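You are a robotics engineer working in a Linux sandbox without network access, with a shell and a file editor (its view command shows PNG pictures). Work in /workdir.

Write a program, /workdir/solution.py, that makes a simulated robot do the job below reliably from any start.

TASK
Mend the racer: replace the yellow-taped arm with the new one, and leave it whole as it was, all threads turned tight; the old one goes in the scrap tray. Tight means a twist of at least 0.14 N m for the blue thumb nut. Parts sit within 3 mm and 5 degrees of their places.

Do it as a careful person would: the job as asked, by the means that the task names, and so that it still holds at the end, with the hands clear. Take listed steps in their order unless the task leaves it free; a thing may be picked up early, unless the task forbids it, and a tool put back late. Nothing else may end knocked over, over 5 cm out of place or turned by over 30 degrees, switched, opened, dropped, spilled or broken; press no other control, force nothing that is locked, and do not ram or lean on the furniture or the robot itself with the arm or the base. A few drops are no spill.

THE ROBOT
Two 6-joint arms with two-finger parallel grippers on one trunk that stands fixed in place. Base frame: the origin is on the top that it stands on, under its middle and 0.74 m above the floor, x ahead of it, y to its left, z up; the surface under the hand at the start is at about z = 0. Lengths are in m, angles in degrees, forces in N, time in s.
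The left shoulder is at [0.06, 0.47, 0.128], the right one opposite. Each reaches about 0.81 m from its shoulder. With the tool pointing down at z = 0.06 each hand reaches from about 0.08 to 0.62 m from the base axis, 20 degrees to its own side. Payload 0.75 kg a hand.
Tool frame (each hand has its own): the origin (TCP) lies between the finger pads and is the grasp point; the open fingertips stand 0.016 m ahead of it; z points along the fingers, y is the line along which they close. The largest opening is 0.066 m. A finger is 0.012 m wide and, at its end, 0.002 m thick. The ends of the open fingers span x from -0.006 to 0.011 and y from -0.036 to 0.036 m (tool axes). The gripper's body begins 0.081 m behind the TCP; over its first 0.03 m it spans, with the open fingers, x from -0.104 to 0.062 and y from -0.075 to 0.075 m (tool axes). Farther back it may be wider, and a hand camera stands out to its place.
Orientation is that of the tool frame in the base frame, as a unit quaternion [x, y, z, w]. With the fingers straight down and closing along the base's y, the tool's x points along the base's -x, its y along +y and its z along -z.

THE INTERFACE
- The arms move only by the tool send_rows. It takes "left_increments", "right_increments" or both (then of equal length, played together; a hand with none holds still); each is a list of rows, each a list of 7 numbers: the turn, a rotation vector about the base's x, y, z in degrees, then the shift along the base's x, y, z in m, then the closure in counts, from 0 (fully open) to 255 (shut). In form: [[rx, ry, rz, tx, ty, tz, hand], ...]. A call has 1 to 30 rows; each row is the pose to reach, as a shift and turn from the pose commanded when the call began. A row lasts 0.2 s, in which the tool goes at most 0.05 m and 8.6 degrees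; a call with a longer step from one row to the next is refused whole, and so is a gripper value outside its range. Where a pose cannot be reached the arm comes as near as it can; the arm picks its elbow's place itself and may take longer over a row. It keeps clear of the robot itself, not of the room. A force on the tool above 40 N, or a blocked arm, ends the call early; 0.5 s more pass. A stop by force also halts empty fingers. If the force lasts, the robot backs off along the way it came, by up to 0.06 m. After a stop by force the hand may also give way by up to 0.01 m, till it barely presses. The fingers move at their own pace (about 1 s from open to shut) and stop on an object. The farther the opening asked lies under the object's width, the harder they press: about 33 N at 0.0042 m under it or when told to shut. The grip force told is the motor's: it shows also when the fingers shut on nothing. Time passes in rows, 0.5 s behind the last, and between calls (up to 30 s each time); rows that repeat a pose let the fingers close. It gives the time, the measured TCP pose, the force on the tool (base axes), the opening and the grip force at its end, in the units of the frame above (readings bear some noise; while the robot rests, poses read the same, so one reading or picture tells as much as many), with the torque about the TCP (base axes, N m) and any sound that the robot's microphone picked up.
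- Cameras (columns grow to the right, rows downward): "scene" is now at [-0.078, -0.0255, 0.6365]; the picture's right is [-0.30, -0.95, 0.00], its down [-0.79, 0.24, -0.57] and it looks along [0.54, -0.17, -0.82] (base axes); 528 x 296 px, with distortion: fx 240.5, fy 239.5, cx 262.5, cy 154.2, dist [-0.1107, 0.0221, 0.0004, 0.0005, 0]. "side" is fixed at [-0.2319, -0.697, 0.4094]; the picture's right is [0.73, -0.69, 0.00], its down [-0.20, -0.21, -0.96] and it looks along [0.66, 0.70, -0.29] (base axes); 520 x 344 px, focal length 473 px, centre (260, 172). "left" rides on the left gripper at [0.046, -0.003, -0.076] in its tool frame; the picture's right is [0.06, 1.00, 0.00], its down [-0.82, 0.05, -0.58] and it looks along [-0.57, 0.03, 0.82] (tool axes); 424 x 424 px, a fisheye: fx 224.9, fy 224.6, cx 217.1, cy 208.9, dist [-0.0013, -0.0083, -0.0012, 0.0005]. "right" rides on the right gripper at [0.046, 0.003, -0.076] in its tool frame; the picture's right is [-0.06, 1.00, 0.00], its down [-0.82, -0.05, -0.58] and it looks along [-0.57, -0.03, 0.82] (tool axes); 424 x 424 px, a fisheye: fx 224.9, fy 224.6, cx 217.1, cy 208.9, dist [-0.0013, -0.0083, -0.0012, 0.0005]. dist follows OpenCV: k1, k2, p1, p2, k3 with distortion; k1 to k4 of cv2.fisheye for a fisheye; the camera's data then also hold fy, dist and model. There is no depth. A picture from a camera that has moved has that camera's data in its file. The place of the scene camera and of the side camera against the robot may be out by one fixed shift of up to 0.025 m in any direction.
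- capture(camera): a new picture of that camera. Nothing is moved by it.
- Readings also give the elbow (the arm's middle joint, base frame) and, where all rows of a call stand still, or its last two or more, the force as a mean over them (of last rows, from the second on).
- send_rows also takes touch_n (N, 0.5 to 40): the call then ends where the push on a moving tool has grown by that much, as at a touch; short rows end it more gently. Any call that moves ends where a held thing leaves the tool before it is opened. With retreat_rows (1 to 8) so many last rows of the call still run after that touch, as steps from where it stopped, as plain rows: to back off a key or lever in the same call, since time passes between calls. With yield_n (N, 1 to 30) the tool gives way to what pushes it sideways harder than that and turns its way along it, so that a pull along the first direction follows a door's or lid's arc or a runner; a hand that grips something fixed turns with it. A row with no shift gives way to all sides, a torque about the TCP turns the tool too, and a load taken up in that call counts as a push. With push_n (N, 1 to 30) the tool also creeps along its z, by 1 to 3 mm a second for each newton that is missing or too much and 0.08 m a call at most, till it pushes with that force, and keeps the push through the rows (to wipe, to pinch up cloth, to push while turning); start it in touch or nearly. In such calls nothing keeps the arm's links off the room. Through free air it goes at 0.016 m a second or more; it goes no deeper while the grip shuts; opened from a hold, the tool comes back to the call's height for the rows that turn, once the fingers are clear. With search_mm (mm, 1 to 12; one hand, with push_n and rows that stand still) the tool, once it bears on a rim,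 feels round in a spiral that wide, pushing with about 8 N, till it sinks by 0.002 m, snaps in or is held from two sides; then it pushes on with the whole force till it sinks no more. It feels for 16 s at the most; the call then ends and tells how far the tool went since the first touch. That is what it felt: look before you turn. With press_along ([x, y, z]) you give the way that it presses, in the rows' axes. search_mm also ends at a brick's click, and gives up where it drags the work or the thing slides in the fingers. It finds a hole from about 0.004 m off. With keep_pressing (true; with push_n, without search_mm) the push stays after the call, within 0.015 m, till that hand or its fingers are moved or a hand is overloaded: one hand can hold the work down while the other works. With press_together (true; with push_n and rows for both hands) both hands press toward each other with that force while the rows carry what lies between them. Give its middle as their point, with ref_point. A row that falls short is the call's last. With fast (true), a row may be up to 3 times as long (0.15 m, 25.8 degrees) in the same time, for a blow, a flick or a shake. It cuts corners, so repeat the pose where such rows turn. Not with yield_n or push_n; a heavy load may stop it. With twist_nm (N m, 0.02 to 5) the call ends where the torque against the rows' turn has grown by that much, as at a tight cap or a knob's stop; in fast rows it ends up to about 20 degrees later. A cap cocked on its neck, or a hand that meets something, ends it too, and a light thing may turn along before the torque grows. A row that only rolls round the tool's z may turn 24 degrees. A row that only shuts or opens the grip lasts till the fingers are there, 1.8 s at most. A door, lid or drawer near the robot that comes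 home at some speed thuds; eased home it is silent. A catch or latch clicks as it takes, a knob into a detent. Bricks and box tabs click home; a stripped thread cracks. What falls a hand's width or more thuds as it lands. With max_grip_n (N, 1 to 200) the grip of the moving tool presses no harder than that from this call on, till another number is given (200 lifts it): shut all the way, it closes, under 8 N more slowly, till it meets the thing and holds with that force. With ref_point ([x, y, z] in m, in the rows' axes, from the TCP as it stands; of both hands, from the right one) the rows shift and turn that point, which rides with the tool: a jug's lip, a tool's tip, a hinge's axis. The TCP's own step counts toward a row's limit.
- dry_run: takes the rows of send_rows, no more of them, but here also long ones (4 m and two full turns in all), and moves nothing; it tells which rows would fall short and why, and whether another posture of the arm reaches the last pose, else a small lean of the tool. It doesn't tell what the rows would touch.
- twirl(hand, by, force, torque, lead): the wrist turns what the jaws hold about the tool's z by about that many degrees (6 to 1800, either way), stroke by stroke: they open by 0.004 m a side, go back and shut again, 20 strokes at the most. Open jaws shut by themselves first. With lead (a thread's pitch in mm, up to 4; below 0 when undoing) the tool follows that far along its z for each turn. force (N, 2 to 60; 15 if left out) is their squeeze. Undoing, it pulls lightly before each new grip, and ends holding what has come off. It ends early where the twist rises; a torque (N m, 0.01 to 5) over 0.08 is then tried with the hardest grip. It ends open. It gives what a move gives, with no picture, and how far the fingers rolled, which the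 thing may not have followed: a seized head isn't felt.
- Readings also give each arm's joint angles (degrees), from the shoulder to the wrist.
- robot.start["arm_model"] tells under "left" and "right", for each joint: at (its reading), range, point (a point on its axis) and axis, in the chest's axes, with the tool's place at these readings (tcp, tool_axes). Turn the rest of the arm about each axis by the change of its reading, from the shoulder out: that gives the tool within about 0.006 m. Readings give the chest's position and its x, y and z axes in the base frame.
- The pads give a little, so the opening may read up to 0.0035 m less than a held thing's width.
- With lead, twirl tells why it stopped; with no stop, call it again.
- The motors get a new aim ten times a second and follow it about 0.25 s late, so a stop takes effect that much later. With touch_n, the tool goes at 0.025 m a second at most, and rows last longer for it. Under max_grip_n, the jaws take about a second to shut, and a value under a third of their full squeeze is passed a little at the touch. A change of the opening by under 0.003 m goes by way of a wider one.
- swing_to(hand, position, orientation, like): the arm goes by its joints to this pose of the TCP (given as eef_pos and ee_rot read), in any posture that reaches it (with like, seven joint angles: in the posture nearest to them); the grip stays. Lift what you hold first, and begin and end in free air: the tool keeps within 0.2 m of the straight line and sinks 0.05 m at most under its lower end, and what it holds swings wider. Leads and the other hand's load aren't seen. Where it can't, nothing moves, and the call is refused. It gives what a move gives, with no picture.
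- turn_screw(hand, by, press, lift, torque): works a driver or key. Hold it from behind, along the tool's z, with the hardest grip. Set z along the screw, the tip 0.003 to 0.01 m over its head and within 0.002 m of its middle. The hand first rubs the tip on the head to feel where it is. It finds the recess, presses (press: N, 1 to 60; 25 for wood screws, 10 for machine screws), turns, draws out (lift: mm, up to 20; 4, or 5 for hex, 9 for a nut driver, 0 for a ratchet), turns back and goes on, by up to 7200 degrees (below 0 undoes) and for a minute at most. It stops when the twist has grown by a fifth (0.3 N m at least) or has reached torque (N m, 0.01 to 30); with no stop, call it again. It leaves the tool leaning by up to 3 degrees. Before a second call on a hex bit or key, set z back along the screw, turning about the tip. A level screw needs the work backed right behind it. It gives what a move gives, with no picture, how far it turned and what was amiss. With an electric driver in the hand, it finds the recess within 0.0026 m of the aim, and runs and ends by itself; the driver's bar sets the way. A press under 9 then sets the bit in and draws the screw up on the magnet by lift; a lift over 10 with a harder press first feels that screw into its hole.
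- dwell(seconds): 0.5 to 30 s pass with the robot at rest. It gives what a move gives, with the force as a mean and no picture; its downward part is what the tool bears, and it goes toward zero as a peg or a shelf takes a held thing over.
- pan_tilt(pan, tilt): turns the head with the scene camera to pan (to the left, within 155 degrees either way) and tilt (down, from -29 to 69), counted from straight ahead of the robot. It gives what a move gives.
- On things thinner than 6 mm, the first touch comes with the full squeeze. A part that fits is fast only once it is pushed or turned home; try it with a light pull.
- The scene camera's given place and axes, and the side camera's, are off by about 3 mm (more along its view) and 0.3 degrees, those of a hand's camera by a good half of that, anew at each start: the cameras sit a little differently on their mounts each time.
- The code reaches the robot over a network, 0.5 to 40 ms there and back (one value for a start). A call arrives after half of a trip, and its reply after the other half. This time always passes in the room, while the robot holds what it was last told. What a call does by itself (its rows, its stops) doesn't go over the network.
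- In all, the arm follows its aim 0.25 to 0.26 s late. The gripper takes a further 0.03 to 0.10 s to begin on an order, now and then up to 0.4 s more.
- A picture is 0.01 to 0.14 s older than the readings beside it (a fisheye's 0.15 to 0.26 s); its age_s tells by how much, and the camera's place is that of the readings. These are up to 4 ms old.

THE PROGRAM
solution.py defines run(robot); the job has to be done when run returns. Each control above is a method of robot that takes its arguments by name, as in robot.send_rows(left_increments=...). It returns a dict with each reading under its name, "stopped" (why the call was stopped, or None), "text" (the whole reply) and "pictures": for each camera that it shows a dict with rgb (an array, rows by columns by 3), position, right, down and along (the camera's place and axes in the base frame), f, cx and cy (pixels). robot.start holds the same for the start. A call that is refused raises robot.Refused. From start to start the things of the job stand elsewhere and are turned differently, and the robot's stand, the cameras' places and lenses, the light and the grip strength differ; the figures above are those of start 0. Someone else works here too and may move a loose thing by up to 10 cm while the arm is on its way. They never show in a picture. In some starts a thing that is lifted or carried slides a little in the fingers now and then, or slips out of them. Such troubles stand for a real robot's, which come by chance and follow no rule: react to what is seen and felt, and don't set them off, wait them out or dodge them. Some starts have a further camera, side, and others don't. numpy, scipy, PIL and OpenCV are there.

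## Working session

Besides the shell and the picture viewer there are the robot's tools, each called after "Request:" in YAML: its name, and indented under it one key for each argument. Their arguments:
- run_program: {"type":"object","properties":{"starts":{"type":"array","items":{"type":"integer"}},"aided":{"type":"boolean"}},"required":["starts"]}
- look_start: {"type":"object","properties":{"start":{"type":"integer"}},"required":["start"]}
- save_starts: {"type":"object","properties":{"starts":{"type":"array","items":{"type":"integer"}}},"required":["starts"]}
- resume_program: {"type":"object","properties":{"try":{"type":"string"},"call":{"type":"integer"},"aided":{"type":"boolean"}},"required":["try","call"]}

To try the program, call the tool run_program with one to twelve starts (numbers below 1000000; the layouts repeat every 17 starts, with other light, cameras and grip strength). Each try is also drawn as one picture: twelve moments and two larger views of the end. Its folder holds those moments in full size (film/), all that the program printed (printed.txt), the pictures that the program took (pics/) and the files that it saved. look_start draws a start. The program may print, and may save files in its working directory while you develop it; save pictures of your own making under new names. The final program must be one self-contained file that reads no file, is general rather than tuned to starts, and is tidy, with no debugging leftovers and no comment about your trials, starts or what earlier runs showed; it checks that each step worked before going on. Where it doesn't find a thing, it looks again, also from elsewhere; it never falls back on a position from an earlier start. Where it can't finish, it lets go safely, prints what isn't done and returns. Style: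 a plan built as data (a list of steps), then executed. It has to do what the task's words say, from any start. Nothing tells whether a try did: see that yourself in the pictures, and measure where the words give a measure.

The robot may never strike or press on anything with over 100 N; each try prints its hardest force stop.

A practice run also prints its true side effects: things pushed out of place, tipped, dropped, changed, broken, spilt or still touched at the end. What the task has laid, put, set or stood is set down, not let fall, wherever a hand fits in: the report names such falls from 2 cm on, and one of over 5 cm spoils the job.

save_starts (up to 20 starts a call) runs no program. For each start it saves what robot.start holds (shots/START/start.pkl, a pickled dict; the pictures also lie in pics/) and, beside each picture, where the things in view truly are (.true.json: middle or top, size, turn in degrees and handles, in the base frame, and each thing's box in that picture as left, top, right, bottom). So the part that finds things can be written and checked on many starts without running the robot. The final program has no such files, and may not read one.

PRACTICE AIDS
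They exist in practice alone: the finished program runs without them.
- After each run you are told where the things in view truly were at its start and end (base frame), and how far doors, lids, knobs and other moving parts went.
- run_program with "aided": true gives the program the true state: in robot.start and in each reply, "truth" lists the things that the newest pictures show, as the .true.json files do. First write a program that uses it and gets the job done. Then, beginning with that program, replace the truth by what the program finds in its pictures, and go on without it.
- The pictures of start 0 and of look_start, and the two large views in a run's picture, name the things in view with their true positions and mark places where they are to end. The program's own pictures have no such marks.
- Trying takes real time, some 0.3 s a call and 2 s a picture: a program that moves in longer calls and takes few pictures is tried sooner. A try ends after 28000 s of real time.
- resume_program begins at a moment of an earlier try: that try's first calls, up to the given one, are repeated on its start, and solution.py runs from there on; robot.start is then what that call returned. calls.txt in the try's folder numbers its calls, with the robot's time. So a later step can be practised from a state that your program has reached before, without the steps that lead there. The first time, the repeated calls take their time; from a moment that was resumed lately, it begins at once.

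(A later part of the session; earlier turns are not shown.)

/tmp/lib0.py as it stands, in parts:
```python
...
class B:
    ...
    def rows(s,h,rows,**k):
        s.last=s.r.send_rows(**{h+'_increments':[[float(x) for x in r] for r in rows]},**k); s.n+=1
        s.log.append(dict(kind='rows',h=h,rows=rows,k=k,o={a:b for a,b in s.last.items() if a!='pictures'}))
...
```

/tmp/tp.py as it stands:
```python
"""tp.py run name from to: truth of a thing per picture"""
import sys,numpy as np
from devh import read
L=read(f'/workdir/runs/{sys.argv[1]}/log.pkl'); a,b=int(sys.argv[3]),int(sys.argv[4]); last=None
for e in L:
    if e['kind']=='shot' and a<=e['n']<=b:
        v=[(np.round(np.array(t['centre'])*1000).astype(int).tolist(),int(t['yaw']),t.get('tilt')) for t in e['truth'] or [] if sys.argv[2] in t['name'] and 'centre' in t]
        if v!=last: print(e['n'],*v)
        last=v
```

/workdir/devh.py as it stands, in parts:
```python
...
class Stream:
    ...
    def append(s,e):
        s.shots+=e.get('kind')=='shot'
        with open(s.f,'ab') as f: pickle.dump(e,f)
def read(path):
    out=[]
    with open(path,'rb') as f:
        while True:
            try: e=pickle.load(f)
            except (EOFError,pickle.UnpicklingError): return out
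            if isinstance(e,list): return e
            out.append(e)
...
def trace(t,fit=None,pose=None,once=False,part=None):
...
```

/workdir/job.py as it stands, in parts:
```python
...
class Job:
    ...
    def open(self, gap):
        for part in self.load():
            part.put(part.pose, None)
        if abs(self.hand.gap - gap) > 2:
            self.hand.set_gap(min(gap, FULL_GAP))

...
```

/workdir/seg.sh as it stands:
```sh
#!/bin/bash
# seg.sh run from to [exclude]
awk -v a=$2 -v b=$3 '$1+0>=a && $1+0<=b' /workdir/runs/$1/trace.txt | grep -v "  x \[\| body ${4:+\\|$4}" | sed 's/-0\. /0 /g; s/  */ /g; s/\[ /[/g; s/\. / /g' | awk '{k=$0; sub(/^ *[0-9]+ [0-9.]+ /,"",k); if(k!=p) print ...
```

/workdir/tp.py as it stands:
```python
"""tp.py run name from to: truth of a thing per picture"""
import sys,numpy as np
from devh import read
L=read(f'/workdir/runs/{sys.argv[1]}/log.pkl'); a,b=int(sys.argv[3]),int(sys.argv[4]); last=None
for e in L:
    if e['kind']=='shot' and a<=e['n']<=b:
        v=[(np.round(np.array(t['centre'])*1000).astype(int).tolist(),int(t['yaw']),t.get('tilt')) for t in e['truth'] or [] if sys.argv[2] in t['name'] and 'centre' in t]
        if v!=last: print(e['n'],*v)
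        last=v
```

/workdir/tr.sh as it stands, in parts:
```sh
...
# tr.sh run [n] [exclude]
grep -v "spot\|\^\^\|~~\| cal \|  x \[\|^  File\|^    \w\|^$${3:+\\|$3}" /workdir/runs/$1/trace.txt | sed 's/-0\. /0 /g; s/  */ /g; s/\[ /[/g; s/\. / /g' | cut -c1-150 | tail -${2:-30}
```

```bash
cd /workdir && for s in 0 3 6 7 11 12 14 16; do echo "## $s"; grep "twists\|yaw " runs/031_start$s/trace.txt | sed 's/  */ /g' | cut -c1-120; done
```

```text
## 0
 594 948.8 yaw -180.0
 602 957.8 twists 0.050 [0.07 0.16 0.15 0.16 0.17 0.21 0.22 0.27] gap 20.1
 607 962.9 yaw 139.0
 615 971.9 twists 0.050 [0.15 0.05 0.22 0.27 0.25 0.11 0.19 0.15] gap 19.4
 621 978.7 yaw 132.0
 629 987.7 twists 0.050 [0.25 0.13 0.08 0.28 0.32 0.25 0.17 0.01] gap 20.3
 634 993.2 yaw 125.0
 639 999.1 twists 0.050 [ 0.25 0.17 0.01 0.28 0.13 0.1 0.25 -0.02] gap 0.0
 648 1009.7 yaw 124.0
 654 1016.5 twists 0.050 [ 0.25 -0.02 0.31 0.27 0.13 0.21 -0.02 0.05] gap 17.3
 657 1019.4 yaw 121.0
 679 1047.1 yaw 2.0
 687 1056.2 twists 0.047 [0.03 0.13 0.09 0.1 0.09 0.14 0.17 0.19] gap 20.2
 694 1064.0 yaw -56.0
 702 1073.0 twists 0.047 [0.15 0.16 0.22 0.33 0.22 0.19 0.13 0.1 ] gap 20.5
 709 1080.8 yaw -101.0
 714 1086.5 twists 0.047 [0.19 0.13 0.1 0.2 0.24 0.21 0.29 0.31] gap 20.2
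 717 1089.1 yaw -135.0
## 3
 555 895.3 yaw 165.0
 563 904.5 twists 0.050 [0.12 0.19 0.2 0.19 0.16 0.17 0.06 0.23] gap 20.0
 569 911.3 yaw 133.0
 577 920.5 twists 0.050 [0.21 0.1 0.1 0.22 0.27 0.27 0.34 0.2 ] gap 20.6
 584 928.3 yaw 109.0
 592 937.5 twists 0.050 [0.05 0.25 0.28 0.21 0.13 0.06 0.23 0.27] gap 20.6
 601 948.6 yaw 106.0
 609 957.7 twists 0.050 [0.15 0.14 0.37 0.28 0.2 0.08 0.23 0.25] gap 20.4
 614 962.9 yaw 104.0
 617 966.3 twists 0.050 [0.28 0.2 0.08 0.23 0.25 0.1 0.06 0.31] gap 20.5
 620 969.2 yaw 103.0
 640 994.6 yaw -5.0
 648 1003.8 twists 0.052 [0.07 0.1 0.14 0.14 0.13 0.14 0.14 0.17] gap 20.1
 655 1011.6 yaw -57.0
 663 1020.8 twists 0.052 [0.13 0.2 0.2 0.2 0.2 0.2 0.13 0.13] gap 20.3
 668 1025.9 yaw -98.0
 676 1035.1 twists 0.052 [0.22 0.21 0.31 0.32 0.28 0.21 0.15 0.14] gap 19.7
 685 1046.6 yaw -132.0
 691 1053.4 twists 0.052 [ 0.15 0.14 0.26 0.14 -0.01 0.22 0.27 0.31] gap 20.4
 694 1056.5 yaw -137.0
## 6
 558 895.1 yaw 122.0
 566 904.1 twists 0.013 [0.14 0.14 0.21 0.2 0.23 0.24 0.25 0.28] gap 20.1
 574 913.2 yaw 66.0
 580 920.0 twists 0.013 [0.25 0.28 0.2 0.13 0.19 0.32 0.38 0.36] gap 19.7
 583 922.6 yaw 46.0
 603 948.1 yaw -109.0
 611 957.1 twists 0.042 [0.07 0.1 0.14 0.13 0.14 0.22 0.2 0.21] gap 20.3
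 620 967.5 yaw -162.0
 627 975.6 twists 0.042 [ 0.21 0.14 0.18 0.26 0.1 0.14 0.24 -0.1 ] gap 0.0
 663 1021.5 yaw 171.0
 670 1029.7 twists 0.030 [ 0. 0.1 0.14 0.2 0.19 0.03 0.16 -0.1 ] gap 0.0
 679 1041.1 yaw 166.0
 680 1042.2 twists 0.030 [ 0.1 0.14 0.2 0.19 0.03 0.16 -0.1 0.08] gap 17.8
 685 1047.0 yaw 166.0
 686 1048.1 twists 0.030 [ 0.14 0.2 0.19 0.03 0.16 -0.1 0.08 0.02] gap 17.4
 690 1051.5 yaw 166.0
 692 1054.0 twists 0.030 [ 0.19 0.03 0.16 -0.1 0.08 0.02 0.08 -0.06] gap 0.1
 701 1064.3 yaw 166.0
 702 1065.4 twists 0.030 [ 0.03 0.16 -0.1 0.08 0.02 0.08 -0.06 0.08] gap 17.1
 705 1068.4 yaw 166.0
## 7
 552 906.4 yaw 106.0
 560 915.5 twists 0.033 [0.24 0.16 0.16 0.04 0.2 0.23 0.23 0.28] gap 20.3
 566 922.0 yaw 72.0
 574 931.1 twists 0.033 [ 0.19 0.09 0.18 0.28 0.24 0.27 0.15 -0.01] gap 20.5
 579 936.2 yaw 63.0
 587 945.2 twists 0.033 [0.27 0.22 0.19 0.12 0.28 0.25 0.17 0.14] gap 20.5
 592 950.4 yaw 60.0
 600 959.4 twists 0.033 [0.31 0.24 0.18 0.09 0.21 0.31 0.2 0.11] gap 20.6
 605 964.5 yaw 57.0
 606 965.6 twists 0.033 [0.24 0.18 0.09 0.21 0.31 0.2 0.11 0.31] gap 20.2
 609 968.4 yaw 56.0
 634 1000.9 yaw -62.0
 642 1009.9 twists 0.042 [0.13 0.1 0.12 0.18 0.18 0.2 0.26 0.22] gap 20.3
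 651 1020.4 yaw -118.0
 659 1029.5 twists 0.042 [0.24 0.14 0.04 0.21 0.2 0.22 0.21 0.26] gap 20.4
 666 1037.3 yaw -152.0
 674 1046.4 twists 0.042 [0.14 0.1 0.18 0.26 0.38 0.1 0.16 0.07] gap 20.4
 683 1056.9 yaw -163.0
 689 1063.7 twists 0.042 [0.16 0.07 0.32 0.25 0.19 0.05 0.24 0.31] gap 20.1
 692 1066.3 yaw -170.0
## 11
 578 903.9 yaw 106.0
 586 912.9 twists 0.038 [0.16 0.13 0.01 0.21 0.2 0.2 0.19 0.2 ] gap 20.1
 595 923.3 yaw 66.0
 603 932.3 twists 0.038 [0.17 0.14 0.17 0.22 0.32 0.27 0.27 0.15] gap 20.9
 609 938.8 yaw 49.0
 616 946.6 twists 0.038 [0.15 0.26 0.29 0.2 0.15 0.08 0.27 0.31] gap 20.5
 619 949.3 yaw 42.0
 643 980.9 yaw -24.0
 651 989.9 twists 0.045 [0.12 0.1 0.14 0.16 0.2 0.22 0.18 0.22] gap 20.3
 660 1000.3 yaw -87.0
 668 1009.3 twists 0.045 [0.22 0.24 0.12 0. 0.16 0.26 0.32 0.24] gap 20.4
 675 1017.0 yaw -122.0
 683 1026.0 twists 0.045 [0.13 0.1 0.16 0.26 0.24 0.24 0.2 0.13] gap 19.8
 688 1031.1 yaw -139.0
 691 1034.5 twists 0.045 [0.26 0.24 0.24 0.2 0.13 0.24 0.3 0.29] gap 20.5
 694 1037.1 yaw -149.0
## 12
 593 955.8 yaw 106.0
 601 965.0 twists 0.032 [0.1 0.1 0.18 0.16 0.16 0.27 0.24 0.25] gap 20.2
 606 970.2 yaw 63.0
 614 979.5 twists 0.032 [0.16 0.07 0.15 0.3 0.29 0.26 0.19 0.1 ] gap 20.8
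 619 984.7 yaw 49.0
 620 985.9 twists 0.032 [0.07 0.15 0.3 0.29 0.26 0.19 0.1 0.3 ] gap 20.1
 623 988.6 yaw 48.0
 643 1014.1 yaw -6.0
 651 1023.4 twists 0.047 [0.08 0.1 0.06 0.06 0.11 0.12 0.13 0.12] gap 20.5
 656 1028.6 yaw -58.0
 664 1037.9 twists 0.047 [0.17 0.16 0.2 0.15 0.14 0.03 0.15 0.26] gap 20.4
 669 1043.1 yaw -92.0
 677 1052.6 twists 0.047 [0.17 0.14 0.04 0.25 0.22 0.25 0.26 0.35] gap 20.3
 683 1059.2 yaw -127.0
 691 1068.4 twists 0.047 [0.16 0.11 0.18 0.27 0.29 0.23 0.18 0.09] gap 20.8
 698 1076.3 yaw -140.0
 699 1077.5 twists 0.047 [0.11 0.18 0.27 0.29 0.23 0.18 0.09 0.29] gap 20.3
 702 1080.2 yaw -141.0
## 14
 700 1132.5 yaw -5.0
 708 1141.5 twists 0.035 [0.11 0.12 0.14 0.18 0.25 0.22 0.24 0.3 ] gap 20.4
 715 1149.6 yaw -54.0
 723 1158.5 twists 0.035 [0.18 0.06 0.16 0.3 0.26 0.18 0.12 0.14] gap 20.1
 728 1163.6 yaw -60.0
 736 1172.5 twists 0.035 [0.22 0.18 0.04 0.2 0.26 0.24 0.1 0.02] gap 20.4
 741 1178.0 yaw -63.0
 749 1187.0 twists 0.035 [0.28 0.2 0.18 0.14 0.26 0.22 0.16 0.04] gap 20.3
 754 1192.0 yaw -65.0
 755 1193.1 twists 0.035 [0.2 0.18 0.14 0.26 0.22 0.16 0.04 0.31] gap 20.3
 758 1195.8 yaw -66.0
 779 1222.7 yaw -91.0
 787 1231.6 twists 0.032 [0.08 0.14 0.13 0.12 0.15 0.2 0.15 0.15] gap 20.2
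 792 1236.7 yaw -155.0
 800 1245.6 twists 0.032 [0.21 0.19 0.16 0.09 0.16 0.21 0.3 0.25] gap 20.1
 805 1250.9 yaw 168.0
 813 1259.9 twists 0.032 [0.2 0.1 0.11 0.27 0.26 0.28 0.31 0.24] gap 20.3
 822 1270.2 yaw 140.0
 825 1273.6 twists 0.032 [0.27 0.26 0.28 0.31 0.24 0.13 0.09 0.34] gap 20.3
 828 1276.7 yaw 138.0
## 16
 561 938.1 yaw -158.0
 569 947.5 twists 0.030 [0.07 0.11 0.14 0.15 0.18 0.19 0.25 0.24] gap 20.3
 577 956.7 yaw 156.0
 585 965.9 twists 0.030 [0.21 0.13 0.16 0.32 0.34 0.27 0.17 0.09] gap 20.4
 590 971.1 yaw 144.0
 598 980.3 twists 0.030 [0.25 0.28 0.17 0.11 0.17 0.27 0.21 0.19] gap 20.8
 603 985.9 yaw 139.0
 609 992.7 twists 0.030 [0.21 0.19 0.26 0.26 0.2 0.15 0.08 0.29] gap 20.2
 612 995.4 yaw 137.0
 636 1027.8 yaw -16.0
 644 1037.0 twists 0.023 [0.1 0.11 0.15 0.16 0.16 0.15 0.16 0.15] gap 20.4
 653 1047.6 yaw -72.0
 661 1056.8 twists 0.023 [0.12 0.21 0.17 0.25 0.24 0.23 0.27 0.28] gap 20.2
 670 1067.4 yaw -123.0
 677 1075.5 twists 0.023 [0.28 0.16 0.12 0.19 0.28 0.29 0.31 0.29] gap 20.6
 680 1078.2 yaw -145.0
```

```bash
cd /workdir && python3 tp.py 031_start6 arm 279 560 | cut -c1-200 | tail -40; python3 tp.py 031_start6 plate 279 560 | cut -c1-200 | tail -20; ls runs/031_start6
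```

```text
286 ([377, -172, 38], -45, 0) ([377, -77, 38], 45, 0) ([283, -78, 38], 136, 0) ([284, -172, 38], -134, 0) ([421, 69, 34], -98, 13)
361 ([377, -172, 38], -46, 0) ([378, -77, 38], 45, 0) ([283, -78, 38], 136, 0) ([284, -172, 38], -134, 0) ([421, 69, 34], -98, 13)
364 ([377, -172, 38], -45, 0) ([378, -77, 38], 45, 0) ([282, -78, 38], 136, 0) ([283, -172, 38], -134, 0) ([421, 69, 34], -98, 13)
381 ([377, -172, 38], -45, 0) ([377, -78, 38], 45, 0) ([282, -78, 38], 136, 0) ([283, -173, 38], -134, 0) ([421, 69, 34], -98, 13)
391 ([377, -172, 38], -45, 0) ([377, -78, 38], 45, 0) ([282, -78, 38], 135, 0) ([283, -173, 38], -134, 0) ([421, 69, 34], -98, 13)
396 ([377, -172, 38], -45, 0) ([377, -78, 38], 45, 0) ([282, -78, 38], 136, 0) ([282, -173, 38], -134, 0) ([421, 69, 34], -98, 13)
413 ([377, -173, 38], -45, 0) ([377, -78, 38], 45, 0) ([283, -78, 38], 135, 0) ([283, -172, 38], -134, 0) ([421, 69, 34], -98, 13)
418 ([377, -173, 38], -45, 0) ([377, -78, 38], 45, 0) ([282, -78, 38], 136, 0) ([283, -173, 38], -134, 0) ([421, 69, 34], -98, 13)
461 ([377, -172, 38], -45, 0) ([377, -78, 38], 45, 0) ([283, -78, 38], 136, 0) ([283, -173, 38], -134, 0) ([421, 69, 34], -98, 13)
463 ([377, -172, 38], -45, 0) ([377, -78, 38], 46, 0) ([283, -78, 38], 136, 0) ([284, -173, 38], -134, 0) ([421, 69, 34], -98, 13)
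487 ([377, -172, 38], -44, 0) ([376, -78, 38], 46, 0) ([282, -78, 38], 136, 0) ([283, -173, 38], -134, 0) ([421, 69, 34], -98, 13)
497 ([377, -172, 38], -43, 0) ([376, -77, 38], 47, 0) ([282, -78, 38], 136, 0) ([283, -173, 38], -134, 0) ([421, 69, 34], -98, 13)
505 ([377, -171, 38], -43, 0) ([376, -77, 38], 47, 0) ([282, -78, 38], 136, 0) ([283, -173, 38], -134, 0) ([421, 69, 34], -98, 13)
514 ([378, -171, 38], -42, 0) ([375, -76, 38], 48, 0) ([282, -78, 38], 136, 0) ([283, -173, 38], -134, 0) ([421, 69, 34], -98, 13)
520 ([378, -170, 38], -41, 0) ([375, -76, 38], 48, 0) ([282, -78, 38], 136, 0) ([283, -172, 38], -134, 0) ([421, 69, 34], -98, 13)
532 ([378, -170, 38], -41, 0) ([375, -76, 38], 49, 0) ([282, -78, 38], 136, 0) ([282, -172, 38], -134, 0) ([421, 69, 34], -98, 13)
286 ([258, -279, 16], -90, 0)
293 ([260, -278, 29], -90, 0)
297 ([330, -124, 76], -90, 0)
299 ([331, -123, 67], -90, 0)
301 ([331, -124, 67], -90, 0)
303 ([330, -124, 67], -90, 0)
305 ([330, -125, 62], -90, 1)
307 ([330, -124, 56], -90, 0)
309 ([331, -124, 51], -90, 0)
311 ([330, -125, 46], -90, 0)
313 ([331, -124, 41], -90, 0)
364 ([330, -124, 41], -90, 0)
381 ([330, -125, 41], -90, 0)
391 ([329, -125, 41], -90, 0)
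413 ([329, -125, 42], -90, 1)
463 ([330, -125, 42], -90, 1)
487 ([329, -126, 42], -90, 1)
505 ([329, -125, 42], -90, 1)
526 ([329, -125, 42], -90, 0)
532 ([329, -125, 41], -90, 0)
calls.txt
ck_1069.8_0.382_-0.126_0.098_0.228_0.400_0.253.pkl
ck_215.0_0.339_-0.214_0.067_0.228_0.400_0.253.pkl
ck_33.3_0.368_-0.151_0.140_0.229_0.400_0.252.pkl
ck_331.4_0.378_-0.256_0.065_0.228_0.400_0.253.pkl
ck_360.0_0.255_-0.279_0.065_0.228_0.400_0.253.pkl
ck_387.7_0.398_0.022_0.083_0.228_0.400_0.253.pkl
ck_459.6_0.335_-0.104_0.113_0.228_0.400_0.253.pkl
ck_460.6_0.335_-0.104_0.113_0.228_0.400_0.253.pkl
ck_461.6_0.335_-0.104_0.113_0.228_0.400_0.253.pkl
ck_462.6_0.335_-0.104_0.113_0.228_0.400_0.253.pkl
ck_51.6_0.404_0.053_0.144_0.229_0.400_0.252.pkl
ck_512.3_0.335_-0.107_0.117_0.228_0.400_0.253.pkl
ck_570.5_0.288_-0.124_0.094_0.228_0.400_0.253.pkl
ck_65.8_0.356_-0.334_0.129_0.229_0.400_0.252.pkl
ck_677.8_0.286_-0.124_0.102_0.228_0.400_0.253.pkl
ck_739.8_0.377_-0.124_0.101_0.228_0.400_0.253.pkl
ck_863.2_0.376_-0.127_0.097_0.228_0.400_0.253.pkl
ck_924.0_0.286_-0.123_0.095_0.228_0.400_0.253.pkl
ck_97.3_0.272_0.019_0.064_0.228_0.400_0.253.pkl
film
film.png
fits.pkl
log.pkl
pics
printed.txt
solution.py
trace.txt
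```

```bash
cd /workdir && cat > ta.py <<'E'
"""ta.py run: yaw of the mounted arms and plate at each checkpoint"""
import sys,re,glob,numpy as np
from devh import read
for d in sorted(glob.glob(f'/workdir/runs/{sys.argv[1]}*')):
    L=read(d+'/log.pkl'); cks=[(int(l.split()[0]),l.split('=== ')[1].strip()) for l in open(d+'/trace.txt') if '===' in l and 'see that arm' not in l and 'find' not in l]
    print('##',d.split('/')[-1]); out=[]
    S=[e for e in L if e['kind']=='shot' and e.get('truth')]
    for n,w in cks:
        e=[e for e in S if e['n']<=n][-1]
        A={}
        for t in e['truth']:
            if t['name'].endswith('arm') and 'centre' in t and abs(t['centre'][2]-.038)<.002 and abs(abs(t['centre'][0]-.33)-.047)<.012: A[int(round((t['yaw']-45)/90))%4]=int((t['yaw']-45+45)%90-45)
        out.append(''.join(w2[0] for w2 in w.split())+':'+','.join(str(A.get(k,'.')) for k in range(4)))
    print(' '.join(out))
E
python3 ta.py 031; W=130 ./seg.sh 031_start6 467 533 'front nut\|rear nut 0' | head -50
```

```text
## 031_start0
totc:0,0,0,0 totfn:0,0,0,1 totrn:0,0,0,0 totcp:0,0,0,0 lttaitst:0,0,.,0 pitna:0,0,0,0 potcp:0,0,0,0 stfnois:0,0,1,0 rtfnd:0,2,2,1 strnois:0,2,2,1 rtrnd:4,1,2,4 ttfnt:4,1,2,4 ttrnt:3,0,1,3 sttcpssr:3,0,1,3 potc:3,0,1,3 ttha:3,0,1,3
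## 031_start11
totc:0,0,0,0 totfn:0,0,0,0 totrn:1,-1,0,1 totcp:0,-1,0,1 lttaitst:0,-1,.,1 pitna:1,-1,0,1 potcp:0,0,0,0 stfnois:0,0,0,0 rtfnd:1,0,0,1 strnois:1,0,0,1 rtrnd:4,0,0,4 ttfnt:3,-1,-1,3 ttrnt:3,-1,-1,3 sttcpssr:3,-1,-1,3 potc:3,-1,-1,3 ttha:3,-1,-1,3
## 031_start12
totc:0,0,0,0 totfn:0,0,0,0 totrn:1,0,0,0 totcp:1,0,0,0 lttaitst:1,0,.,0 pitna:1,0,0,0 potcp:1,0,0,0 stfnois:1,1,1,-1 rtfnd:1,0,1,1 strnois:1,0,1,1 rtrnd:4,0,1,4 ttfnt:3,-1,1,3 ttrnt:3,-1,0,3 sttcpssr:3,-1,0,3 potc:3,-1,1,3 ttha:3,-1,1,3
## 031_start14
totc:0,0,0,0 totfn:-1,0,1,0 totrn:-1,0,0,-2 totcp:-1,0,0,-2 lttaitst:-1,0,.,-2 pitna:-1,0,0,-2 potcp:-1,0,0,-2 stfnois:-1,2,0,-1 rtfnd:1,2,0,-2 strnois:0,2,0,-1 rtrnd:-2,2,0,-2 ttfnt:-2,2,0,-2 ttrnt:-2,2,0,-2 sttcpssr:-2,2,0,-2 potc:-2,2,0,-2 ttha:-2,2,0,-2
## 031_start16
totc:0,0,0,0 totfn:-1,1,1,0 totrn:-1,0,0,-1 totcp:-1,1,1,-1 lttaitst:-1,1,.,-1 pitna:-1,1,1,-1 potcp:0,1,1,-1 stfnois:0,0,0,-1 rtfnd:0,1,1,-1 strnois:0,1,2,-2 rtrnd:-1,1,2,0 ttfnt:-1,0,1,-1 ttrnt:-1,0,1,-1 sttcpssr:-1,0,1,-1 potc:-1,0,1,-1 ttha:-1,0,1,-1
## 031_start3
totc:0,0,0,0 totfn:0,0,0,0 totrn:0,0,0,0 totcp:0,0,0,0 lttaitst:0,0,.,0 pitna:0,1,1,0 potcp:0,0,0,0 stfnois:0,0,0,0 rtfnd:0,0,0,0 strnois:0,0,0,0 rtrnd:4,0,0,4 ttfnt:3,-1,0,3 ttrnt:3,-1,0,3 sttcpssr:3,-1,0,3 potc:3,-1,0,3 ttha:3,-1,0,3
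## 031_start6
totc:0,0,0,0 totfn:0,1,0,0 totrn:0,0,0,1 totcp:0,0,0,1 lttaitst:0,0,.,1 pitna:0,1,1,0 potcp:0,1,1,0 stfnois:0,1,1,0 rtfnd:0,1,1,0 strnois:1,1,1,0 rtrnd:4,1,1,4 ttfnt:3,0,0,3 ttrnt:3,0,0,3
## 031_start7
totc:0,0,0,0 totfn:0,1,0,0 totrn:1,0,0,0 totcp:1,0,0,0 lttaitst:0,1,.,0 pitna:1,1,0,-1 potcp:1,1,0,-1 stfnois:1,1,-1,-1 rtfnd:1,0,0,0 strnois:1,0,0,-1 rtrnd:4,0,0,4 ttfnt:3,-1,-1,3 ttrnt:3,-1,-1,3 sttcpssr:3,-1,-1,3 potc:3,-1,-1,3 ttha:3,-1,-1,3
 467 739.8 === set the rear nut on its stud
 480 756.0 height 4.70 model 4.80
 480 756.0 regrip [-1.85 -0.89 -10.9 ]
 484 767.8 stroke 319 gap 20.2 mz 0.06 True
 487 772.4 height 3.53 model 4.04
 487 772.4 regrip [0.13 -1.5 3.74]
 494 784.2 stroke 320 gap 21.0 mz 0.04 True
 497 788.8 height 3.14 model 3.08
 497 788.8 regrip [1.64 -2.02 4.26]
 502 800.4 stroke 319 gap 21.0 mz 0.1 True
 505 805.1 height 1.14 model 2.40
 505 805.1 regrip [0.31 -1.07 3 ]
 511 819.0 stroke 319 gap 20.1 mz 0.06 True
 514 823.6 height 0.27 model 1.06
 514 823.6 regrip [0.62 -1.98 2.39]
 517 831.0 stroke 319 gap 21.0 mz 0.07 True
 520 835.6 height -0.43 model -0.04
 520 835.6 regrip [0.13 -2.17 2.73]
 523 844.8 stroke 319 gap 20.1 mz 0.06 True
 526 849.4 height -0.78 model -0.71
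 526 849.4 regrip [1.43 -2.69 3.42]
 529 859.1 ! send_rows ['stopped in row 14 (right hand): the torque grew by the amount asked; the commanded pose is now the measur
 529 859.1 stroke 300 gap 21.2 mz -0.1 False
 533 863.2 === run the rear nut down
```

```bash
cd /workdir && cat > tq.py <<'E'
"""tq.py run from to: pose, force per call"""
import sys,numpy as np
from devh import read
from scipy.spatial.transform import Rotation as R
L=read(f'/workdir/runs/{sys.argv[1]}/log.pkl'); a,b=int(sys.argv[2]),int(sys.argv[3])
for e in L:
    if a<=e['n']<=b and e['kind']=='send_rows':
        s='right' if 'right_increments' in e['k'] else 'left'; o=e['o']; rows=np.array(e['k'][s+'_increments'])
        print(e['n'],len(rows),(rows[-1,3:6]*1000).round(1),int(rows[-1,6]),'p',(np.array(o[s+'_eef_pos'])*1000).round(1),'q',np.array(o[s+'_joint angles'])[[0,1,3,4,5,6]],'f',np.array(o[s+'_force']).round().astype(int),'gap',round(o[s+'_finger_gap']*1000,1))
E
python3 tq.py 031_start6 485 520 | sed 's/  */ /g'; for s in 0 3 6 7 11 12 14 16; do awk '/=== /{if(t) printf "%d ", t; t=0} / stroke /{t+=$4}' runs/031_start$s/trace.txt; echo; done
```

```text
485 1 [0. 0. 0.] 146 p [ 374.5 -126.4 65. ] q [ 46.9 26.6 84. 1.7 70.2 159.3] f [ 1 1 -1] gap 28.2
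486 16 [0. 0. 0.] 146 p [ 372.1 -125.4 61.6] q [ 47.3 26.5 84.6 1.2 69.5 -159.5] f [ 2 3 -1] gap 28.2
488 4 [-1. -0.1 -0.2] 146 p [ 370.8 -130.3 65.2] q [ 47. 25.6 85.6 1.2 69.6 -160.3] f [ 0 -1 -1] gap 28.2
489 4 [ 0.4 1.3 -0.3] 146 p [ 372.7 -125. 66.4] q [ 47.4 26.2 84.3 1. 69.8 -159.7] f [1 1 0] gap 28.2
490 4 [-0.2 -0.9 -0.5] 146 p [ 372.9 -128.8 64.6] q [ 47. 25.9 85.1 1.2 69.6 -160.7] f [-1 -1 -1] gap 28.2
491 4 [-0.3 0.9 0.3] 146 p [ 372.9 -124.5 67.6] q [ 47.4 25.9 84.5 1. 69.5 -159.8] f [1 2 1] gap 28.2
492 4 [-0.3 -1.1 -1. ] 146 p [ 370.7 -129.6 62.7] q [ 47.1 25.9 85.5 1.3 69.5 -160.5] f [-1 -2 -1] gap 28.2
493 1 [0. 0. 0.] 255 p [ 370.2 -128.1 63.4] q [ 47.3 25.9 85.3 1.2 69.5 -160.1] f [-1 0 0] gap 21.0
494 16 [0. 0. 0.] 255 p [ 372.4 -128.3 62.8] q [ 46.8 26.7 84.2 1.9 70.6 159.3] f [ 1 -1 2] gap 21.0
495 1 [0. 0. 0.] 146 p [ 373.7 -126.9 62.4] q [ 46.8 26.7 84.3 1.9 70. 159.4] f [1 2 0] gap 27.8
496 16 [0. 0. 0.] 146 p [ 370.6 -124.9 60.4] q [ 47.6 26.6 84.8 1. 69.4 -159.3] f [ 2 3 -1] gap 27.8
498 4 [0.7 1.2 0.5] 146 p [ 373.6 -126.8 63.6] q [ 47.1 26.2 84.9 1.2 69.2 -160.5] f [1 0 0] gap 27.8
499 4 [-0.6 -0.1 0.5] 146 p [ 372.2 -125.2 64.1] q [ 47.5 26.1 84.9 0.9 69.1 -159.9] f [2 1 0] gap 27.8
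500 4 [ 0. -0.8 0.2] 146 p [ 371.8 -126.5 64.5] q [ 47.3 26.1 84.9 1.2 69.6 -160.3] f [ 0 1 -1] gap 27.8
501 1 [0. 0. 0.] 255 p [ 371.9 -126.7 64.5] q [ 47.3 26.1 84.9 1.1 69.6 -160.3] f [-1 0 0] gap 21.0
502 16 [0. 0. 0.] 255 p [ 372.8 -126.7 64.1] q [ 47. 26.7 83.9 1.6 70.7 158.9] f [2 0 0] gap 21.0
503 1 [0. 0. 0.] 146 p [ 372.5 -126.7 64.1] q [ 47. 26.7 83.9 1.6 70.7 159.2] f [0 1 1] gap 27.9
504 16 [0. 0. 0.] 146 p [ 371.1 -125.3 61. ] q [ 47.5 26.5 84.8 1. 69.3 -159.2] f [3 3 0] gap 27.9
506 4 [-0.6 0.4 -0.6] 146 p [ 371.7 -128.3 64.5] q [ 47.2 25.7 85.4 1. 69.2 -160.2] f [-1 -1 0] gap 27.9
507 4 [-0.1 0.9 -0.2] 146 p [ 370.2 -124.5 63.8] q [ 47.7 26.2 84.7 1. 69.6 -160.2] f [ 0 0 -1] gap 27.9
508 4 [ 0.5 -0.8 0.1] 146 p [ 373. -127.3 63.7] q [ 47.2 26. 85.1 1.1 69.2 -160.1] f [0 0 0] gap 27.9
509 4 [-0.7 0.4 0.1] 146 p [ 371.1 -127.6 63.7] q [ 47.3 25.9 85.3 1.1 69.3 -160.3] f [0 0 0] gap 27.9
510 1 [0. 0. 0.] 255 p [ 371. -127.5 63.8] q [ 47.3 25.9 85.2 1.2 69.3 -160.3] f [-1 0 0] gap 20.1
511 16 [0. 0. 0.] 255 p [ 372.5 -127.5 63.1] q [ 46.9 26.6 84.3 1.7 70.3 159.2] f [ 2 -1 3] gap 20.1
512 1 [0. 0. 0.] 146 p [ 372. -127.7 63.2] q [ 46.9 26.5 84.3 1.8 70.4 159.2] f [ 1 0 -1] gap 28.2
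513 16 [0. 0. 0.] 146 p [ 370.8 -124.4 60.5] q [ 47.6 26.6 84.8 1. 69.3 -159. ] f [2 2 0] gap 28.2
515 4 [ 0.2 0.6 -1. ] 146 p [ 371.7 -126.1 63.6] q [ 47.3 25.9 85.3 1.2 68.9 -160.3] f [1 0 0] gap 28.2
516 1 [0. 0. 0.] 255 p [ 371.4 -126.6 63.8] q [ 47.3 25.9 85.2 1.2 69.1 -160.3] f [-1 -1 0] gap 21.0
517 16 [0. 0. 0.] 255 p [ 372.4 -126.9 63.1] q [ 46.9 26.7 84.1 1.8 70.4 158.6] f [ 0 -2 3] gap 21.0
518 1 [0. 0. 0.] 146 p [ 374. -125.7 62. ] q [ 46.9 26.7 84.4 1.8 69.6 159.1] f [2 2 0] gap 27.8
519 16 [0. 0. 0.] 146 p [ 371.3 -124.2 59.5] q [ 47.6 26.8 84.7 1. 69.2 -159.3] f [ 2 2 -1] gap 27.8
-2557 -2557 2273 2226 
-2552 -2556 2286 2175 
-2559 -2557 2261 2215 
-2553 -2555 2280 2156 
-2558 -2553 2265 2220 
-2554 -2557 2271 2143 
-2554 -2555 2479 2114 
-2554 -2559 2274 2158 
```

```bash
cd /workdir && python3 - <<'E'
import numpy as np
from devh import read
for run,a,b in (('031_start6',603,628),('031_start6',663,671),('031_start0',621,640),('031_start3',569,610)):
    L=read(f'/workdir/runs/{run}/log.pkl'); p0=None; out=[]
    for e in L:
        if a<=e['n']<=b and e['kind']=='send_rows':
            s='right'; o=e['o']; rows=np.array(e['k'][s+'_increments']); p=np.array(o[s+'_eef_pos'])*1000
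            if rows[-1,6]==255:
                if len(rows)==1 or p0 is None: p0=p; out.append('\n')
                out.append(f"{(p-p0).round().astype(int).tolist()} {o['right_moment'][2]:.2f} g{o['right_finger_gap']*1000:.1f} |".replace(', ',','))
    print(run,' '.join(out))
E
```

```text
031_start6 
 [0,0,0] -0.03 g20.7 | [1,0,0] 0.11 g20.3 | [2,-1,0] 0.14 g20.3 | [2,-1,0] 0.18 g20.3 | [3,-2,0] 0.17 g20.3 | [3,-2,0] 0.18 g20.3 | [4,-2,0] 0.26 g20.3 | [4,-3,0] 0.24 g20.3 | [4,-4,0] 0.25 g20.3 | 
 [0,0,0] 0.02 g20.3 | [1,0,0] 0.18 g20.3 | [2,-1,0] 0.22 g20.3 | [3,-1,0] 0.30 g20.4 | [4,-2,0] 0.14 g20.3 | [6,-2,0] 0.18 g19.5 | [8,-3,0] 0.28 g18.9 | [12,-2,2] -0.06 g0.0 |
031_start6 
 [0,0,0] 0.04 g20.7 | [1,0,0] 0.13 g20.9 | [2,0,0] 0.17 g20.0 | [3,0,0] 0.23 g20.0 | [5,0,0] 0.22 g19.9 | [7,0,0] 0.06 g19.3 | [8,-1,0] 0.19 g18.5 | [14,-1,1] -0.07 g0.0 |
031_start0 
 [0,0,0] -0.01 g20.4 | [0,0,0] 0.30 g20.7 | [0,1,0] 0.18 g20.7 | [1,1,0] 0.13 g20.0 | [1,1,1] 0.33 g19.6 | [1,1,1] 0.37 g20.3 | [1,0,1] 0.30 g20.6 | [2,1,1] 0.22 g20.7 | [4,1,1] 0.06 g20.3 | 
 [0,0,0] 0.03 g20.3 | [0,-1,0] 0.33 g20.4 | [0,-2,0] 0.18 g20.4 | [-2,-3,0] 0.15 g19.6 | [-2,-4,0] 0.30 g19.4 | [-6,-7,0] 0.03 g0.0 |
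031_start3 
 [0,0,0] 0.06 g20.7 | [0,0,0] 0.26 g20.4 | [1,0,0] 0.15 g20.7 | [2,1,0] 0.15 g20.1 | [2,1,0] 0.27 g20.0 | [3,1,0] 0.32 g20.1 | [3,0,0] 0.32 g20.1 | [3,0,0] 0.39 g20.3 | [4,-1,0] 0.25 g20.6 | 
 [0,0,0] 0.08 g20.6 | [0,0,0] 0.10 g20.3 | [1,0,0] 0.30 g20.0 | [2,1,0] 0.33 g20.3 | [2,1,0] 0.26 g20.4 | [2,0,0] 0.18 g20.5 | [3,0,0] 0.11 g20.3 | [3,0,0] 0.28 g20.3 | [4,-1,0] 0.32 g20.6 | 
 [0,0,0] 0.04 g20.9 | [0,0,0] 0.20 g20.8 | [1,1,0] 0.19 g20.1 | [1,2,0] 0.42 g20.2 | [2,2,0] 0.33 g20.5 | [3,2,0] 0.25 g20.5 | [4,2,0] 0.13 g20.7 | [4,1,0] 0.28 g20.1 | [4,0,0] 0.30 g20.4 |
```

```bash
cd /workdir && awk '$1+0>=660 && $1+0<=722' runs/031_start6/trace.txt | grep " body " | sed 's/  */ /g' | cut -c1-130 | tail -16; for s in 0 3 7 11 12 14 16; do awk '/=== turn the rear nut tight/{f=1} f&&/ body /{printf "%s ", $4} /=== see that the clamp/{f=0}' runs/031_start$s/trace.txt; echo; done
```

```text
 673 1032.3 body 0.21/102 at [ 333.7 -124.9 -0.2 0. -0. 2.4] by [ 0.6 0.8 -0.8] [ 0.5 -0.4 1. ]
 683 1044.3 body 0.20/95 at [ 331.9 -122.9 0.1 -0. 0. 1.8] by [-1.2 2.8 -0.6] [ 0.5 -0.4 0.4]
 689 1050.2 body 0.19/98 at [ 331.4 -123.4 -0. -0. 0.1 2. ] by [-1.8 2.2 -0.7] [ 0.5 -0.3 0.5]
 695 1056.3 body 0.23/112 at [ 333.3 -123.4 -0.3 -0. 0.1 1.2] by [ 0.1 2.2 -1. ] [ 0.4 -0.3 -0.3]
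 705 1068.4 body 0.20/108 at [ 330.5 -124.8 -0.3 0. -0. 2.1] by [-2.7 0.9 -1. ] [ 0.5 -0.4 0.6]
 709 1072.7 body 0.51/263 at [ 328.3 -130. 0.6 -0.5 0.2 1. ] by [-4.8 -4.3 -0. ] [-0.1 -0.2 -0.4]
 709 1072.7 body 0.12/23 at [ 332.3 -125. -0.2 0. 0. 1.5] by [-0.9 0.6 -0.8] [ 0.5 -0.4 0. ]
 712 1075.9 body 0.40/160 at [ 330.5 -129.4 -0.1 -0.2 -0.2 0.8] by [-2.7 -3.8 -0.8] [ 0.2 -0.6 -0.6]
 712 1075.9 body 0.17/20 at [ 333.8 -124.3 -0. 0. -0. 0.3] by [ 0.7 1.3 -0.7] [ 0.5 -0.4 -1.1]
 715 1079.9 body 0.31/162 at [ 328.9 -127.2 -0.3 -0.1 -0. 2.1] by [-4.3 -1.6 -1. ] [ 0.3 -0.4 0.7]
 715 1079.9 body 0.15/24 at [ 333.6 -126.1 0. -0. -0. 1.6] by [ 0.4 -0.4 -0.6] [ 0.5 -0.4 0.2]
 718 1083.1 body 0.51/267 at [ 328.5 -130.3 0.8 -0.4 0.2 1. ] by [-4.6 -4.7 0.1] [ 0. -0.2 -0.4]
 718 1083.1 body 0.15/30 at [ 332.2 -126.4 -0.2 0. -0. 2.1] by [-0.9 -0.8 -0.8] [ 0.5 -0.4 0.6]
 721 1086.3 body 0.36/168 at [ 330. -129.2 -0.3 -0.2 -0.1 1.1] by [-3.1 -3.6 -0.9] [ 0.3 -0.5 -0.4]
 721 1086.3 body 0.14/17 at [ 332.3 -125.4 -0.1 -0. 0. 0.8] by [-0.9 0.3 -0.7] [ 0.5 -0.4 -0.6]
0.64/312 0.92/176 
0.59/280 0.88/166 
0.65/290 0.84/170 
0.55/269 0.81/159 
0.54/267 0.83/152 
0.88/433 0.92/122 
0.92/456 0.95/125 
```

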